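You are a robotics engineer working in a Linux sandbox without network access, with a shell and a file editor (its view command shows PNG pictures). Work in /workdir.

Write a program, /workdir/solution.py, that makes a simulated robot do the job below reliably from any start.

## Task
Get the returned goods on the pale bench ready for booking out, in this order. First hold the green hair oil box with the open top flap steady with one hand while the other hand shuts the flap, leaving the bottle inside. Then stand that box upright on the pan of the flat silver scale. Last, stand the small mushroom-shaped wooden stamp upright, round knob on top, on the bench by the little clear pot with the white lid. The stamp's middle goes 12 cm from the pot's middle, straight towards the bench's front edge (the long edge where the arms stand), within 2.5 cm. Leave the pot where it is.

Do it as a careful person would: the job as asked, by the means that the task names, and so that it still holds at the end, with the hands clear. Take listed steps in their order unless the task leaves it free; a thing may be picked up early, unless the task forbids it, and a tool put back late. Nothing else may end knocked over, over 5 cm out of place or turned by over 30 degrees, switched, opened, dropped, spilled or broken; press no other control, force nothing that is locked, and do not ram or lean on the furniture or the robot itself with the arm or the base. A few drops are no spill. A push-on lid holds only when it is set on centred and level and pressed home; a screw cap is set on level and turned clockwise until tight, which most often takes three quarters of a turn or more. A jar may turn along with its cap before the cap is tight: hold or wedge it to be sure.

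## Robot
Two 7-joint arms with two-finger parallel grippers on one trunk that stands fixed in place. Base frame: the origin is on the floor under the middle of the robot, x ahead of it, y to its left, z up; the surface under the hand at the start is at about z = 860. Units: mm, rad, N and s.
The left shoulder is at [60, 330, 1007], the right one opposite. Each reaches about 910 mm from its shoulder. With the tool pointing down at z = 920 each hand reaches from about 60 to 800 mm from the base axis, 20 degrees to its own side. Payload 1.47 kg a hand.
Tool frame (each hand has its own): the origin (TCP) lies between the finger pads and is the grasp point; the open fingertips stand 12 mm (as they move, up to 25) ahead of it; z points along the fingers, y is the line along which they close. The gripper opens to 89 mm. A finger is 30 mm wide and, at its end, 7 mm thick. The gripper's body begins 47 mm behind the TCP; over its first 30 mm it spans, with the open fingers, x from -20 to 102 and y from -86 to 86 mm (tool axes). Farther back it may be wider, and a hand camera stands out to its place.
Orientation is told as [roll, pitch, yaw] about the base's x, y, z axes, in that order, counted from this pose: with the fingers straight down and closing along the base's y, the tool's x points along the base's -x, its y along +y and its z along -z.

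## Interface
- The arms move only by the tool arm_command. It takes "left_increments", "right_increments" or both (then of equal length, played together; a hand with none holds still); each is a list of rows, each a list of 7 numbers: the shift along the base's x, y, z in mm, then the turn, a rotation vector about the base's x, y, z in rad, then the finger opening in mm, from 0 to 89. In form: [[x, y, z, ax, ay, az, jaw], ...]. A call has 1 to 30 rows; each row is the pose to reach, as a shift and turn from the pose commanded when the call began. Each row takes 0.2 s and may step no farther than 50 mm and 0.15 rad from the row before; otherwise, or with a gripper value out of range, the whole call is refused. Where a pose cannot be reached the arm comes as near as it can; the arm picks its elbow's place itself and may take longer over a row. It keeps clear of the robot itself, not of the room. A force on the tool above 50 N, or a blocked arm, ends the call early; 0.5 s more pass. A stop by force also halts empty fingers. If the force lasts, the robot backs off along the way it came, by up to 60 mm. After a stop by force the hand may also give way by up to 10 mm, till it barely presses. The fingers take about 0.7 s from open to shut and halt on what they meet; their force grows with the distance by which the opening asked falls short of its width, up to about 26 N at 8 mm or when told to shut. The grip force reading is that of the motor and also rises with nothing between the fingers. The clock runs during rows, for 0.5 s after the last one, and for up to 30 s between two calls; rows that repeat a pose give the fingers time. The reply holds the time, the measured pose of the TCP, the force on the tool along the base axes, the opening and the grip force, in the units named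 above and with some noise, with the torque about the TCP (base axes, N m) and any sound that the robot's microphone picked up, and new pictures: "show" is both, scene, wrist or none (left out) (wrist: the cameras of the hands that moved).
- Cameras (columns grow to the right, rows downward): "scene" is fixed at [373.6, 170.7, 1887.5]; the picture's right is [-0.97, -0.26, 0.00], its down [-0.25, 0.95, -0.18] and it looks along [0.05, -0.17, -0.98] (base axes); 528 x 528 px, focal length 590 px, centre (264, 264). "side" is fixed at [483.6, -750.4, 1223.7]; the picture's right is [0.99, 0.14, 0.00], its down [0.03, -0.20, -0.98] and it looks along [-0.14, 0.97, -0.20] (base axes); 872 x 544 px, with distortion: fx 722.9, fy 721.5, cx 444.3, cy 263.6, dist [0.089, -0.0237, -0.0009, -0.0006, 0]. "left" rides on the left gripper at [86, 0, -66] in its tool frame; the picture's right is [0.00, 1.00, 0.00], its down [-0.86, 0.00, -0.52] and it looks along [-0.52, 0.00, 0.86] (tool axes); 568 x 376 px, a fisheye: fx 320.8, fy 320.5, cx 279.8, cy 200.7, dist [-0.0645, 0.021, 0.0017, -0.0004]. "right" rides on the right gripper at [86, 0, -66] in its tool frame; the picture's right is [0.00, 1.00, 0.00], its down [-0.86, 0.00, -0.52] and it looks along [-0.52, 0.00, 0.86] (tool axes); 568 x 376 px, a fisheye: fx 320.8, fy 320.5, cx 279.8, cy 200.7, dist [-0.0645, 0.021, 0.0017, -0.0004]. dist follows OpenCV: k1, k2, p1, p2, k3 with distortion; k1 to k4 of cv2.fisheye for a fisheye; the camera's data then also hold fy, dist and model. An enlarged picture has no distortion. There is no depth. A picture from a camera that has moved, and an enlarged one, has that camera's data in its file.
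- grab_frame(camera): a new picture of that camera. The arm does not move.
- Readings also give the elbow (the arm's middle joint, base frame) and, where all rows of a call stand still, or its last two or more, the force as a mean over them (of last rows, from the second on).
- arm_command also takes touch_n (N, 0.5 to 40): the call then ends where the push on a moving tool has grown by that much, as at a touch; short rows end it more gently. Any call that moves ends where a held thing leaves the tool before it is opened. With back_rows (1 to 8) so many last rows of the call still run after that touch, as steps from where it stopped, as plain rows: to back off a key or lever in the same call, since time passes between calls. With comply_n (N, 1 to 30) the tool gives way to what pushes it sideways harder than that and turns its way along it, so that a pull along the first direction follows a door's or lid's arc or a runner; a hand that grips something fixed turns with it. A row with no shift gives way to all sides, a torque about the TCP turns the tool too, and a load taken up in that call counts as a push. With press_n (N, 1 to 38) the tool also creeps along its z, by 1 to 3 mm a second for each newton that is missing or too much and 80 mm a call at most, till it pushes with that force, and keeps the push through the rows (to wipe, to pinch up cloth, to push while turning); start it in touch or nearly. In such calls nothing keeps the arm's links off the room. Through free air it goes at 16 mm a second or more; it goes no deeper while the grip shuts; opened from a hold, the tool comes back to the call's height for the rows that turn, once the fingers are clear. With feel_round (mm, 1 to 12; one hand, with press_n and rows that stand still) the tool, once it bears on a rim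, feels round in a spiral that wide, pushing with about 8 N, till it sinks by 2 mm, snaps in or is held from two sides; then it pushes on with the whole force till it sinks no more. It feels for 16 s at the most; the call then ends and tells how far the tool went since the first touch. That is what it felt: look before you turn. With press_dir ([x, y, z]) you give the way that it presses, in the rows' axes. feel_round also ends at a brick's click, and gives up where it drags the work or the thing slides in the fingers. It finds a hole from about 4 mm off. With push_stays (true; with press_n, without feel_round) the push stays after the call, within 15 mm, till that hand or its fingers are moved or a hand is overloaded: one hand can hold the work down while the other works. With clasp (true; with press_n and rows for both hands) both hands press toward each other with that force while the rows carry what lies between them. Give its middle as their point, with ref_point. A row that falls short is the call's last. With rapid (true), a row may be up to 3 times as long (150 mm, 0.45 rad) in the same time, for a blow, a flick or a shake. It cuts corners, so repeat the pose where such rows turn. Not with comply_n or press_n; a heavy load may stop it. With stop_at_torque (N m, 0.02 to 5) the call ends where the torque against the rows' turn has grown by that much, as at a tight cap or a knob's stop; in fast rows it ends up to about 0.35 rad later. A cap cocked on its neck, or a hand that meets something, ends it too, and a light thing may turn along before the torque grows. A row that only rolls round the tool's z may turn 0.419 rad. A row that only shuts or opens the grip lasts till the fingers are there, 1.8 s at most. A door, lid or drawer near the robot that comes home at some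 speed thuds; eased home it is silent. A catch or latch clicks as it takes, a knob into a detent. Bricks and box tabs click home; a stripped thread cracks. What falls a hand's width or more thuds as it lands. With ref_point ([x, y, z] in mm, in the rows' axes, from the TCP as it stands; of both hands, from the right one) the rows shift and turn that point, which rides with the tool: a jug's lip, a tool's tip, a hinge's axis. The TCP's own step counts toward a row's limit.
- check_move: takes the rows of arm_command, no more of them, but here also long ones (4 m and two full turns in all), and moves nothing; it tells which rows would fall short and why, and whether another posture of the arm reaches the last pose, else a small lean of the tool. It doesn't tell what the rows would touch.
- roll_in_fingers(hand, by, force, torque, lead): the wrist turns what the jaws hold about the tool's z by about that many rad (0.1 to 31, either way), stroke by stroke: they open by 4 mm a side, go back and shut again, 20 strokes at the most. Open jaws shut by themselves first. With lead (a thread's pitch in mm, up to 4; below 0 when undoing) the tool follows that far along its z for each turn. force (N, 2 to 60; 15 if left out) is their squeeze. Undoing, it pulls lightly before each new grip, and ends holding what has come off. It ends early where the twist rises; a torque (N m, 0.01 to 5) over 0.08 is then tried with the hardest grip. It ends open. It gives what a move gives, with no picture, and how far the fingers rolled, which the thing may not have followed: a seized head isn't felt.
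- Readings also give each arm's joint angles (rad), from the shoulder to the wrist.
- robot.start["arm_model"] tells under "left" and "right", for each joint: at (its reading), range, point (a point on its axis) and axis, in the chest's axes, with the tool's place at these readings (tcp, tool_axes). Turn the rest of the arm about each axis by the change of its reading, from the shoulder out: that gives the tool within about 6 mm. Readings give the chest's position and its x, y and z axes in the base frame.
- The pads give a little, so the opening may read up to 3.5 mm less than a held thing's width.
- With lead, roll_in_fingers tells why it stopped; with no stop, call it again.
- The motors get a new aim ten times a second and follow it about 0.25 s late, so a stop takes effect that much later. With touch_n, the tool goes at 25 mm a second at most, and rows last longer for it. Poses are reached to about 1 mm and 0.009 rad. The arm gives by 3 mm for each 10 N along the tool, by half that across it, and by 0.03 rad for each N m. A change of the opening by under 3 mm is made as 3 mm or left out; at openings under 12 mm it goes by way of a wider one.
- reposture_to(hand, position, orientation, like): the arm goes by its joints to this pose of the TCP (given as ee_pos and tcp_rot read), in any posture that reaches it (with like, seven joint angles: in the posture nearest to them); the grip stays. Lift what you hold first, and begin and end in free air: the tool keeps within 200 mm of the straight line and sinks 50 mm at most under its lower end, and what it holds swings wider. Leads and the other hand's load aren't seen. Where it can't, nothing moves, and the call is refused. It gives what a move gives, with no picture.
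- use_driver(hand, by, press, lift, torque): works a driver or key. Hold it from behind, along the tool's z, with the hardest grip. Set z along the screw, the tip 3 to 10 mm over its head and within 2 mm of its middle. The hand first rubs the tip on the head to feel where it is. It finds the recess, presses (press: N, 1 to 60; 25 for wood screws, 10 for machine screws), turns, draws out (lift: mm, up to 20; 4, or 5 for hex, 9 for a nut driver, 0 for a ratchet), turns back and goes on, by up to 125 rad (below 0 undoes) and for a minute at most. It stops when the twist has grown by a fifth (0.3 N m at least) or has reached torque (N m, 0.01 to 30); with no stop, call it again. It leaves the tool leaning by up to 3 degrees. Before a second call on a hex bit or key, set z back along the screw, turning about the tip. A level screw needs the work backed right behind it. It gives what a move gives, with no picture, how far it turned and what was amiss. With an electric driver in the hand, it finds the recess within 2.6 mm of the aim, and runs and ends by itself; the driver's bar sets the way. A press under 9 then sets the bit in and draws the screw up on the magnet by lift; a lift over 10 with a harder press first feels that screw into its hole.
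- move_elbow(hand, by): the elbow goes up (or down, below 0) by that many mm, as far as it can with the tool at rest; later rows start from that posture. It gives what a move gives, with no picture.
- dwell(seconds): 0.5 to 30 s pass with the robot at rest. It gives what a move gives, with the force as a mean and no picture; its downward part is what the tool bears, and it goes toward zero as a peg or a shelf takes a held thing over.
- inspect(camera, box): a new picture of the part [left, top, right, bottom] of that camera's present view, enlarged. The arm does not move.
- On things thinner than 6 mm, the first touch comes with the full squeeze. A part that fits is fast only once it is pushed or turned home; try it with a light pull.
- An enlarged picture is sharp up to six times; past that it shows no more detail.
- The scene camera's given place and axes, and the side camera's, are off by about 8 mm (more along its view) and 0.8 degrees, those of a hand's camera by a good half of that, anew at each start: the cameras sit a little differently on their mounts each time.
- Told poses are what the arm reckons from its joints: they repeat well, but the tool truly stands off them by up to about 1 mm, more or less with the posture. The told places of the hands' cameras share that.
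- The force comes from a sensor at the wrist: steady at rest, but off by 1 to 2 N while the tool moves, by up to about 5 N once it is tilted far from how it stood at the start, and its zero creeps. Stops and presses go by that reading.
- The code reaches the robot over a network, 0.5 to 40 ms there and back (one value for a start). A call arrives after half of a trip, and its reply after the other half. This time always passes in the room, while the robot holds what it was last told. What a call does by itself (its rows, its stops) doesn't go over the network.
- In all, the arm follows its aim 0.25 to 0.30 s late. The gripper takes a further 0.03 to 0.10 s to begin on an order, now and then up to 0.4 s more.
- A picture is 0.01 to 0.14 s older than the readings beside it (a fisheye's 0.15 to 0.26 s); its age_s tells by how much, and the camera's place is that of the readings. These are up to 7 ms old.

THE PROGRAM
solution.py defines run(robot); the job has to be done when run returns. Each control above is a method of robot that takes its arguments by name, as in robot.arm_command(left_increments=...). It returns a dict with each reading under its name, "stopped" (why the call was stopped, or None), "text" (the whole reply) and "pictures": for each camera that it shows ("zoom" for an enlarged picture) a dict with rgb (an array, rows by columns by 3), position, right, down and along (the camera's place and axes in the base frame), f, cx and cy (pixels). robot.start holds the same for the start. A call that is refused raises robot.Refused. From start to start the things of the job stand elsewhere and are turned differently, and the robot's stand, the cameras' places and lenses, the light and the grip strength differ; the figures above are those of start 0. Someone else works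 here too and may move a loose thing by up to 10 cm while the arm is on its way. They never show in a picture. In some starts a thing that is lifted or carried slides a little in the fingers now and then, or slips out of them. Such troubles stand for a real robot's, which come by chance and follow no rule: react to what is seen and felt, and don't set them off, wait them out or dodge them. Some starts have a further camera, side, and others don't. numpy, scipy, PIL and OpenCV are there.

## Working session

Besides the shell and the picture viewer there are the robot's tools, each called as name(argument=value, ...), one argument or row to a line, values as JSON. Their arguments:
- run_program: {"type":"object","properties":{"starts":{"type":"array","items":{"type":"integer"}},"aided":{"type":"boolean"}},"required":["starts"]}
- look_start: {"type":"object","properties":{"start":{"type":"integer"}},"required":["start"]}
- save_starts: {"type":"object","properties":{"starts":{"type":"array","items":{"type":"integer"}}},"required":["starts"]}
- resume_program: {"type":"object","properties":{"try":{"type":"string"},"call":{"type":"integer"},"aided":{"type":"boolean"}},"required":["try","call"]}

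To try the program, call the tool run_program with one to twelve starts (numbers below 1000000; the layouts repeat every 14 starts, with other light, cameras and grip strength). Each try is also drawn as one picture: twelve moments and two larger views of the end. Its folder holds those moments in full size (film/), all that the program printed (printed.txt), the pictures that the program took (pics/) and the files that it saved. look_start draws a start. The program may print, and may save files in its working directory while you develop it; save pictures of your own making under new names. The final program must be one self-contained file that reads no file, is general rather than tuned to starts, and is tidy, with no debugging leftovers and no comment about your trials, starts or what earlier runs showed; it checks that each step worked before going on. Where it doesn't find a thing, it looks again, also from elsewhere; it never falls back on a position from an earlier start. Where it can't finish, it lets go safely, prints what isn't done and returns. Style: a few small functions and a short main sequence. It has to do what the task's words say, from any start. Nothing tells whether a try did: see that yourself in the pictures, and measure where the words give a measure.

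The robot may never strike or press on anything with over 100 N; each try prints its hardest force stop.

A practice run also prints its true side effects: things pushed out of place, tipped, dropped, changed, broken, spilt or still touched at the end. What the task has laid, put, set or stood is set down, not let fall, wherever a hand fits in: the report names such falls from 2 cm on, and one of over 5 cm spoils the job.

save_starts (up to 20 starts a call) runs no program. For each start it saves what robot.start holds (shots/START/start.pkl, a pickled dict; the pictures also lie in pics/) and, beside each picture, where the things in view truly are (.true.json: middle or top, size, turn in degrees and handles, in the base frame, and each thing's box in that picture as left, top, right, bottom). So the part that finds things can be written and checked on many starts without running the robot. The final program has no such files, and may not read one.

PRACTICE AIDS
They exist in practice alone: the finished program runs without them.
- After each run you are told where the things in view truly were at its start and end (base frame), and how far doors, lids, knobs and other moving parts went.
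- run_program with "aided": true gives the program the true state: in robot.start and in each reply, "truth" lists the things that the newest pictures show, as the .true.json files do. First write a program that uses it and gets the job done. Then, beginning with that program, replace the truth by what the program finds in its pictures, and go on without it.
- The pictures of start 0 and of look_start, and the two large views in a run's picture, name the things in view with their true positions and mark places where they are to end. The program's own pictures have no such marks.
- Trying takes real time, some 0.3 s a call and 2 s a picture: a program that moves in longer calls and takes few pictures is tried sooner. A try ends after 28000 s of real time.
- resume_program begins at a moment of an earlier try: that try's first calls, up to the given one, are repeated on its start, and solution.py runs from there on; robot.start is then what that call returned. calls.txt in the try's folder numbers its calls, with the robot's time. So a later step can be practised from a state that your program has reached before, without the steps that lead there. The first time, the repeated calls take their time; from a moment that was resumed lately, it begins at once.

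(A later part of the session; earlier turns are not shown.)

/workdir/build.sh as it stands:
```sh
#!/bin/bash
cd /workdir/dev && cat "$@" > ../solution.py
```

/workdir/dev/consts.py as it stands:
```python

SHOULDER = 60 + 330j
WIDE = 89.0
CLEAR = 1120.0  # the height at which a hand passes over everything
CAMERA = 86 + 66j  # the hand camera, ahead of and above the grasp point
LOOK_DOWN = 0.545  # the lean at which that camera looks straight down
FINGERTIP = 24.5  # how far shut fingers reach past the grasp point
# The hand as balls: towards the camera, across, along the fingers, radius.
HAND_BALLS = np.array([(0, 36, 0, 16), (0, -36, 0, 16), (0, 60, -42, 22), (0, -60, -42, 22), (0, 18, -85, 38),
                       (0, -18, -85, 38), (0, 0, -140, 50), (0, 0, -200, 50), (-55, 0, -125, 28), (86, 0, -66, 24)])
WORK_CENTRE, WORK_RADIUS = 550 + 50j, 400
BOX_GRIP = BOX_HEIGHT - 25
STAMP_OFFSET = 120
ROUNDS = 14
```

```bash
cd /workdir && ./build.sh vision.py consts.py arm.py job.py && cmp solution.py old/final_v1.py && echo restored; for s in 309 315 316; do echo == $s; f=$(find runs/037_start$s -name log.txt); grep -n -B4 -A4 -E 'STOP|end [a-z_]+ False' $f | cut -c1-230 | head -90; done
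```

```text
restored
== 309
45-l 63.9 [464.0, 162.0, 1120.0, -0.0, 0.0] j 0 at [464.0, 162.5, 1120.1] F [0.3, -0.2, 0.2] w 0.0 23.1   
46-l 70.5 [464.0, 92.0, 1047.5, -0.0, 0.0] j 0 at [464.1, 92.2, 1047.1] F [0.4, -0.1, 0.0] w 0.0 22.5 {'touch_n': 7}  
47-      * returned hair oil box ([464.0, 101.0, 936.0], 0.0, 0, None)
48-      * hair oil box flap ([464.0, 99.0, 1018.0], None, None, 14.7)
49:l 74.2 [464.0, 92.0, 1029.5, -0.0, 0.0] j 0 at [464.2, 92.2, 1037.6] F [0.1, 0.3, 0.7] w 0.0 22.0 {'touch_n': 6} STOP stopped in row 16 (left hand): the force on the tool changed by as much as was asked; the  thud
50-      * hair oil box flap ([464.0, 99.0, 1012.0], None, None, -0.0)
51-l 75.8 [463.8, 92.2, 1120.0, 0.0, 0.0] j 0 at [463.7, 92.2, 1120.7] F [0.3, 0.0, -0.1] w 0.0 22.8   
52-r 76.7 [464.0, 87.0, 930.0, 1.57, 1.31] j 60 at [463.9, 87.1, 930.2] F [-3.69, -3.8, -0.29] w 60.2 0.0   
53-r 77.9 [464.0, 87.0, 930.0, 1.57, 1.31] j 85 at [463.9, 87.1, 930.2] F [-3.69, -3.76, -0.28] w 85.1 0.0   
--
116-l 134.4 [478.29, 193.71, 1003.0, -0.11, 0.0] j 39 at [478.4, 193.5, 1003.0] F [0.2, 0.0, -1.7] w 44.5 16.2 {'touch_n': 3}  
117-      * returned hair oil box ([475.0, 194.0, 941.0], -6.0, 0, None)
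118-      * hair oil box flap ([474.0, 192.0, 1018.0], None, None, 0.0)
119-l 135.4 [478.29, 193.71, 1003.0, -0.11, 0.0] j 39 at [478.4, 193.3, 1003.0] F [0.29, -0.07, -1.83] w 44.5 16.2   
120:l 136.7 [478.29, 193.71, 991.0, -0.11, 0.0] j 39 at [478.2, 193.5, 997.8] F [0.4, -0.1, -1.9] w 44.5 16.1 {'touch_n': 3} STOP stopped in row 3 (left hand): the force on the tool changed by as much as was asked; the c 
121-      * returned hair oil box ([474.0, 194.0, 936.0], -6.0, 0, None)
122-      * hair oil box flap ([474.0, 192.0, 1012.0], None, None, 0.0)
123:l 137.7 [478.2, 193.5, 952.8, -0.1, -0.0] j 39 at [478.4, 193.5, 997.7] F [0.4, -0.2, -1.7] w 44.5 15.6 {'touch_n': 3} STOP stopped in row 2 (left hand): the force on the tool changed by as much as was asked; the c 
124-l 139.0 [478.4, 193.5, 997.7, -0.1, -0.0] j 48 at [478.3, 193.6, 997.7] F [0.3, 0.0, -0.1] w 48.3 0.2   
125-      * returned hair oil box ([475.0, 194.0, 936.0], -6.0, 0, None)
126-      * hair oil box flap ([475.0, 192.0, 1012.0], None, None, 0.0)
127-l 140.2 [478.4, 193.5, 997.7, -0.1, -0.0] j 74 at [478.1, 193.2, 997.7] F [0.36, -0.16, 0.0] w 73.6 0.1   
128-l 142.2 [479.39, 193.4, 1120.0, -0.1, -0.0] j 74 at [478.7, 193.4, 1119.8] F [0.4, 0.0, -0.1] w 73.6 0.0   
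129:STEP end weigh_box False
130-l 143.8 [350.0, 290.0, 1200.0, -0.2, 0.55] j 89 at [349.7, 291.0, 1199.5] F [1.1, -0.8, 0.8] w 88.3 0.0   
131-   PARK l [-0.1, -1.0, 0.1, 2.3, 0.2, 1.3, -0.2]
132-r 145.8 [563.89, -201.7, 1120.0, 0.25, 0.55] j 89 at [564.7, -201.3, 1120.4] F [-0.1, -1.3, 0.2] w 89.0 0.1   
133-      * orange conditioner tube ([790.0, -539.0, 963.0], -93.0, 0, None)
--
223-l 211.4 [654.0, 248.0, 1021.0, -1.69, 0.0] j 39 at [653.9, 247.9, 1020.6] F [0.8, 0.0, -1.8] w 44.2 14.7 {'touch_n': 3}  
224-      * returned hair oil box ([654.0, 251.0, 969.0], -97.0, 0, None)
225-      * hair oil box flap ([652.0, 251.0, 1046.0], None, None, -0.0)
226-l 212.4 [654.0, 248.0, 1021.0, -1.69, 0.0] j 39 at [653.7, 247.9, 1020.7] F [0.64, 0.0, -1.72] w 44.2 14.8   
227:l 215.1 [654.0, 248.0, 976.0, -1.69, 0.0] j 39 at [653.3, 248.0, 1005.3] F [0.4, -0.1, -1.6] w 44.2 15.2 {'touch_n': 3} STOP stopped in row 11 (left hand): the force on the tool changed by as much as was asked; the  
228-      * returned hair oil box ([654.0, 251.0, 954.0], -97.0, 0, None)
229-      * hair oil box flap ([652.0, 251.0, 1030.0], None, None, -0.0)
230-l 216.4 [653.3, 248.0, 1005.3, -1.69, 0.0] j 48 at [653.3, 248.0, 1005.2] F [0.4, -0.1, 0.2] w 48.0 0.0   
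231-      * returned hair oil box ([653.0, 251.0, 954.0], -97.0, 0, None)
--
270-r 256.8 [627.98, 114.57, 918.0, 1.16, 0.55] j 26 at [627.8, 115.0, 918.9] F [-1.47, -1.72, 0.44] w 30.7 18.5   
271-      * rubber stamp ([628.0, 115.0, 899.0], -90.0, 0, None)
272-r 272.9 [482.0, -192.0, 932.0, 0.82, 0.55] j 26 at [481.4, -192.1, 931.8] F [-1.0, -1.6, -0.6] w 30.7 18.2 {'touch_n': 4}  
273-      * rubber stamp ([479.0, -192.0, 912.0], -108.0, 5, None)
274:r 275.1 [482.0, -192.0, 890.0, 0.82, 0.55] j 26 at [482.6, -192.1, 920.9] F [-1.1, -1.7, -0.1] w 30.7 18.2 {'touch_n': 3} STOP stopped in row 8 (right hand): the force on the tool changed by as much as was asked; the  
275-      * rubber stamp ([480.0, -192.0, 901.0], -108.0, 5, None)
276-r 276.4 [482.6, -192.1, 920.9, 0.82, 0.55] j 35 at [481.9, -191.4, 921.2] F [-1.3, -1.3, -0.1] w 34.6 0.1   
277-      * rubber stamp ([479.0, -192.0, 899.0], -108.0, 0, None)
278-r 277.4 [482.6, -192.1, 920.9, 0.82, 0.55] j 60 at [481.9, -191.4, 921.2] F [-1.07, -1.19, -0.17] w 59.2 0.1   
== 315
43-l 62.8 [460.0, 160.0, 1120.0, 0.0, 0.0] j 0 at [460.0, 159.9, 1120.4] F [-0.4, 0.2, 0.4] w 0.0 21.8   
44-      * returned hair oil box ([460.0, 100.0, 936.0], 0.0, 0, None)
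45-l 69.4 [460.0, 90.0, 1047.5, 0.0, 0.0] j 0 at [459.9, 89.7, 1047.8] F [-0.2, 0.2, 0.1] w 0.0 22.8 {'touch_n': 7}  
46-      * hair oil box flap ([460.0, 99.0, 1019.0], None, None, 15.0)
47:l 73.3 [460.0, 90.0, 1029.5, 0.0, 0.0] j 0 at [460.1, 90.5, 1037.3] F [-0.3, 0.2, 1.2] w 0.0 21.5 {'touch_n': 6} STOP stopped in row 17 (left hand): the force on the tool changed by as much as was asked; the  thud
48-      * hair oil box flap ([460.0, 98.0, 1012.0], None, None, -0.0)
49-l 74.8 [460.3, 90.5, 1120.0, -0.0, -0.0] j 0 at [459.8, 90.1, 1119.9] F [-0.3, -0.2, 0.0] w 0.0 22.5   
50-      * hair oil box flap ([460.0, 99.0, 1012.0], None, None, -0.0)
51-r 75.8 [460.0, 85.0, 930.0, 1.57, 1.31] j 60 at [460.1, 85.2, 929.5] F [-0.15, 0.18, 0.01] w 60.0 0.1   
--
172-      * returned hair oil box ([650.0, 248.0, 965.0], -96.0, 0, None)
173-      * hair oil box flap ([648.0, 248.0, 1041.0], None, None, -0.0)
174-l 165.8 [650.0, 248.0, 1021.0, -1.67, 0.0] j 39 at [649.3, 248.3, 1021.0] F [0.13, 0.33, -1.9] w 44.0 16.1   
175-      * returned hair oil box ([649.0, 248.0, 965.0], -96.0, 0, None)
176:l 168.1 [650.0, 248.0, 976.0, -1.67, 0.0] j 39 at [649.5, 248.1, 1009.8] F [0.0, 0.1, -1.5] w 44.0 15.9 {'touch_n': 3} STOP stopped in row 9 (left hand): the force on the tool changed by as much as was asked; the c 
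177-      * returned hair oil box ([650.0, 248.0, 954.0], -96.0, 0, None)
178-      * hair oil box flap ([648.0, 248.0, 1030.0], None, None, -0.0)
179-l 169.4 [649.5, 248.1, 1009.8, -1.67, 0.0] j 48 at [649.6, 248.1, 1009.7] F [0.1, 0.1, 0.4] w 48.0 0.1   
180-l 170.3 [649.5, 248.1, 1009.8, -1.67, 0.0] j 73 at [649.6, 248.2, 1009.8] F [0.01, 0.09, 0.32] w 73.2 0.2   
--
213-   SEE find_stamp r 50 cam [645.0, 112.0, 1070.0] ('0.92', 640, 105, 0, 'upright', 860.0)
214-r 210.1 [642.36, 105.09, 918.0, 1.14, 0.55] j 66 at [642.6, 105.7, 917.9] F [0.1, 0.2, 0.7] w 66.0 0.0 {'touch_n': 3}  
215-r 211.4 [642.36, 105.09, 918.0, 1.14, 0.55] j 26 at [642.4, 105.7, 917.8] F [0.18, -0.09, 0.46] w 30.8 18.1   
216-      * rubber stamp ([641.0, 101.0, 899.0], -89.0, 0, None)
217:r 218.4 [482.02, -188.09, 932.0, 0.82, 0.55] j 26 at [581.3, -6.8, 931.1] F [0.2, 0.2, 0.4] w 27.6 0.1 {'touch_n': 4} STOP stopped in row 30 (right hand): the held thing left the tool; the commanded pose is now th 
218-      * rubber stamp ([565.0, -30.0, 899.0], -103.0, 0, None)
219-r 219.8 [581.3, -6.8, 931.1, 1.05, 0.55] j 32 at [581.3, -6.8, 931.1] F [0.2, 0.2, 0.3] w 31.6 0.1   
220-r 220.7 [581.3, -6.8, 931.1, 1.05, 0.55] j 57 at [581.3, -6.8, 931.1] F [0.24, 0.26, 0.43] w 56.4 0.0   
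221-r 223.3 [529.63, -97.87, 1120.0, 1.05, 0.55] j 57 at [529.6, -97.9, 1119.9] F [0.0, 0.0, 0.2] w 56.4 0.1   
222:STEP end place_stamp False
223-r 225.3 [563.99, -196.1, 1120.0, 0.26, 0.55] j 89 at [563.9, -196.5, 1120.3] F [0.5, 0.4, 0.2] w 88.4 0.1   
224-r 226.0 [563.99, -196.1, 1120.0, 0.26, 0.55] j 89 at [563.9, -196.2, 1120.4] F [0.36, 0.29, 0.29] w 88.4 0.1 {'show': 'wrist'}  
225-   SEE find_pot r 130 cam [602.0, -186.0, 1222.0] ('0.85', 602, -186, 0, None, 860.0)
226-r 227.6 [547.88, -27.52, 1120.0, 0.55, 0.55] j 89 at [547.7, -27.7, 1120.5] F [0.4, 0.2, 0.5] w 88.4 0.0   
--
256-r 255.6 [566.06, -24.62, 918.0, 1.14, 0.55] j 26 at [566.3, -24.7, 918.3] F [0.05, -0.08, 0.44] w 30.8 18.7   
257-      * rubber stamp ([564.0, -30.0, 899.0], -103.0, 0, None)
258-r 265.1 [482.02, -188.09, 932.0, 0.92, 0.55] j 26 at [482.5, -188.4, 931.7] F [-0.1, 0.1, -0.1] w 30.8 16.0 {'touch_n': 4}  
259-      * rubber stamp ([479.0, -193.0, 909.0], -117.0, 0, None)
260:r 267.2 [482.02, -188.09, 890.0, 0.92, 0.55] j 26 at [482.7, -187.9, 921.9] F [0.1, -0.1, 0.9] w 30.8 16.3 {'touch_n': 3} STOP stopped in row 8 (right hand): the force on the tool changed by as much as was asked; the  
261-      * rubber stamp ([480.0, -192.0, 899.0], -117.0, 0, None)
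262-r 268.6 [482.7, -187.9, 921.9, 0.93, 0.55] j 35 at [481.7, -188.1, 922.0] F [0.3, 0.0, 0.3] w 34.4 0.1   
263-      * rubber stamp ([479.0, -192.0, 899.0], -117.0, 0, None)
264-r 269.7 [482.7, -187.9, 921.9, 0.93, 0.55] j 60 at [481.7, -188.0, 922.0] F [0.04, -0.17, 0.35] w 59.6 0.0   
== 316
46-l 63.5 [462.0, 214.0, 1120.0, 0.0, 0.0] j 0 at [462.1, 214.4, 1120.2] F [0.2, -0.2, 0.4] w 0.0 22.6   
47-      * hair oil box flap ([464.0, 176.0, 1037.0], None, None, 100.0)
48-l 70.1 [462.0, 144.0, 1047.5, 0.0, 0.0] j 0 at [461.6, 143.6, 1047.6] F [0.2, 0.0, 0.5] w 0.0 23.2 {'touch_n': 7}  
49-      * hair oil box flap ([464.0, 149.0, 1019.0], None, None, 15.5)
50:l 73.8 [462.0, 144.0, 1029.5, 0.0, 0.0] j 0 at [462.1, 144.3, 1037.2] F [-0.4, 0.1, 1.3] w 0.0 22.4 {'touch_n': 6} STOP stopped in row 16 (left hand): the force on the tool changed by as much as was asked; the  thud
51-      * hair oil box flap ([464.0, 148.0, 1012.0], None, None, -0.0)
52-l 75.5 [462.1, 144.3, 1120.0, -0.0, 0.0] j 0 at [461.6, 144.1, 1119.8] F [0.1, 0.0, 0.1] w 0.0 23.1   
53-r 76.4 [462.0, 139.0, 930.0, 1.57, 1.31] j 60 at [461.9, 139.3, 929.6] F [0.72, -1.58, -0.34] w 60.4 0.0   
54-r 77.6 [462.0, 139.0, 930.0, 1.57, 1.31] j 85 at [462.0, 139.3, 929.6] F [0.73, -1.54, -0.3] w 85.2 0.1   
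--
105-l 128.7 [488.83, 159.5, 1003.0, -1.25, 0.0] j 39 at [489.4, 159.5, 1003.0] F [0.3, 0.0, -1.6] w 44.0 13.6 {'touch_n': 3}  
106-      * returned hair oil box ([488.0, 162.0, 942.0], -72.0, 0, None)
107-      * hair oil box flap ([486.0, 161.0, 1019.0], None, None, 0.2)
108-l 129.7 [488.83, 159.5, 1003.0, -1.25, 0.0] j 39 at [489.1, 159.3, 1003.1] F [-0.02, 0.09, -1.56] w 44.0 13.8   
109:l 131.0 [488.83, 159.5, 991.0, -1.25, 0.0] j 39 at [488.4, 159.5, 996.8] F [0.2, 0.4, 0.3] w 44.0 13.8 {'touch_n': 3} STOP stopped in row 3 (left hand): the force on the tool changed by as much as was asked; the c 
110-      * returned hair oil box ([487.0, 162.0, 936.0], -72.0, 0, None)
111-      * hair oil box flap ([485.0, 162.0, 1012.0], None, None, 0.2)
112:l 132.2 [488.4, 159.5, 951.8, -1.25, 0.0] j 39 at [488.2, 159.6, 996.8] F [0.2, 0.1, -1.4] w 44.0 13.4 {'touch_n': 3} STOP stopped in row 3 (left hand): the force on the tool changed by as much as was asked; the c 
113-l 133.4 [488.2, 159.6, 996.8, -1.25, -0.0] j 48 at [488.3, 159.5, 996.9] F [0.2, -0.1, 0.1] w 48.4 0.1   
114-      * returned hair oil box ([488.0, 163.0, 936.0], -72.0, 0, None)
115-      * hair oil box flap ([487.0, 162.0, 1012.0], None, None, -0.0)
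116-l 134.4 [488.2, 159.6, 996.8, -1.25, -0.0] j 73 at [488.3, 159.5, 996.8] F [0.19, -0.04, 0.2] w 73.2 0.1   
117-l 136.4 [488.33, 159.22, 1120.0, -1.25, -0.0] j 73 at [488.8, 159.2, 1119.3] F [0.1, 0.0, 0.0] w 73.2 0.0   
118:STEP end weigh_box False
119-l 139.1 [350.0, 290.0, 1200.0, -0.2, 0.55] j 89 at [350.0, 289.5, 1200.4] F [-0.4, 0.0, 1.0] w 88.8 0.0   
120-   PARK l [-0.1, -1.0, 0.1, 2.3, 0.2, 1.3, -0.2]
121-r 141.1 [564.97, -149.25, 1120.0, 0.34, 0.55] j 89 at [565.7, -148.1, 1119.1] F [0.2, -0.8, 0.3] w 88.8 0.0   
122-      * orange conditioner tube ([710.0, -489.0, 963.0], -90.0, 0, None)
--
162-l 179.6 [490.4, 165.5, 1003.0, -1.36, 0.0] j 39 at [490.7, 165.4, 1002.6] F [0.2, -0.2, -1.5] w 44.4 14.7 {'touch_n': 3}  
163-      * returned hair oil box ([490.0, 165.0, 940.0], -78.0, 0, None)
164-l 180.5 [490.4, 165.5, 1003.0, -1.36, 0.0] j 39 at [490.9, 165.2, 1002.4] F [0.2, -0.1, -1.47] w 44.4 14.6   
165-      * returned hair oil box ([490.0, 165.0, 939.0], -78.0, 0, None)
166:l 181.7 [490.4, 165.5, 991.0, -1.36, 0.0] j 39 at [490.9, 165.5, 999.4] F [0.0, -0.1, -1.4] w 44.4 14.3 {'touch_n': 3} STOP stopped in row 3 (left hand): the force on the tool changed by as much as was asked; the c 
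167-      * returned hair oil box ([490.0, 165.0, 936.0], -78.0, 0, None)
168-      * hair oil box flap ([489.0, 165.0, 1012.0], None, None, 0.0)
169:l 182.8 [490.9, 165.5, 954.4, -1.36, 0.0] j 39 at [491.0, 165.5, 999.4] F [0.1, -0.1, -1.5] w 44.4 14.7 {'touch_n': 3} STOP stopped in row 3 (left hand): the force on the tool changed by as much as was asked; the c 
170-l 184.0 [491.0, 165.5, 999.4, -1.36, 0.0] j 48 at [491.0, 165.5, 999.4] F [0.12, -0.17, 0.08] w 48.8 0.0   
171-      * hair oil box flap ([488.0, 165.0, 1012.0], None, None, 0.0)
172-l 185.0 [491.0, 165.5, 999.4, -1.36, 0.0] j 73 at [491.0, 165.5, 999.4] F [0.12, -0.16, 0.31] w 73.6 0.1   
173-l 187.0 [491.0, 165.5, 1120.0, -1.36, 0.0] j 73 at [490.6, 165.5, 1119.4] F [0.3, -0.1, 0.6] w 73.6 0.0   
174:STEP end weigh_box False
175-l 189.8 [350.0, 290.0, 1200.0, -0.2, 0.55] j 89 at [349.7, 290.1, 1199.2] F [0.0, 0.2, 0.6] w 88.8 0.1   
176-   PARK l [-0.1, -1.0, 0.1, 2.3, 0.2, 1.3, -0.2]
177-r 192.5 [564.97, -149.25, 1120.0, 0.34, 0.55] j 89 at [565.8, -149.7, 1120.8] F [0.4, -0.9, 0.2] w 88.8 0.0   
178-      * orange conditioner tube ([710.0, -489.0, 963.0], -90.0, 0, None)
--
280-      * hair oil box flap ([650.0, 299.0, 1041.0], None, None, -0.0)
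281-l 263.3 [650.0, 302.0, 1021.0, -0.41, 0.0] j 39 at [649.9, 301.5, 1020.9] F [0.28, 0.16, -1.25] w 44.0 12.9   
282-      * returned hair oil box ([650.0, 301.0, 965.0], -23.0, 0, None)
283-      * hair oil box flap ([650.0, 299.0, 1042.0], None, None, -0.0)
284:l 265.4 [650.0, 302.0, 976.0, -0.41, 0.0] j 39 at [650.0, 301.8, 1010.0] F [0.4, 0.0, -0.9] w 44.0 13.4 {'touch_n': 3} STOP stopped in row 8 (left hand): the force on the tool changed by as much as was asked; the c 
285-      * returned hair oil box ([651.0, 301.0, 954.0], -23.0, 1, None)
286-      * hair oil box flap ([651.0, 299.0, 1030.0], None, None, -0.0)
287-l 266.6 [650.0, 301.8, 1010.0, -0.4, -0.0] j 48 at [650.1, 301.8, 1010.2] F [0.32, 0.05, 0.34] w 48.4 0.1   
288-      * returned hair oil box ([650.0, 301.0, 954.0], -23.0, 0, None)
--
330-      * rubber stamp ([711.0, 81.0, 899.0], -90.0, 0, None)
331-r 325.3 [482.02, -133.91, 932.0, 0.23, 0.55] j 26 at [482.9, -133.0, 931.6] F [0.1, -0.6, -0.5] w 30.4 17.8 {'touch_n': 4}  
332-      * rubber stamp ([480.0, -135.0, 912.0], -97.0, 0, None)
333-      * orange conditioner tube ([710.0, -489.0, 963.0], -90.0, 0, None)
334:r 327.5 [482.02, -133.91, 890.0, 0.23, 0.55] j 26 at [482.6, -132.7, 918.7] F [0.3, -0.5, 0.4] w 30.4 17.7 {'touch_n': 3} STOP stopped in row 9 (right hand): the force on the tool changed by as much as was asked; the  
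335-      * rubber stamp ([479.0, -135.0, 899.0], -97.0, 0, None)
336-r 328.8 [482.6, -132.7, 918.7, 0.24, 0.54] j 34 at [482.1, -133.8, 918.6] F [0.2, -0.6, 0.1] w 34.0 0.1   
337-r 329.8 [482.6, -132.7, 918.7, 0.24, 0.54] j 59 at [482.1, -133.8, 918.6] F [0.2, -0.46, 0.02] w 59.2 0.1   
338-r 332.6 [382.49, -157.63, 1120.0, 0.24, 0.54] j 59 at [381.5, -158.6, 1119.9] F [0.5, -0.3, -0.2] w 59.2 0.0   
```

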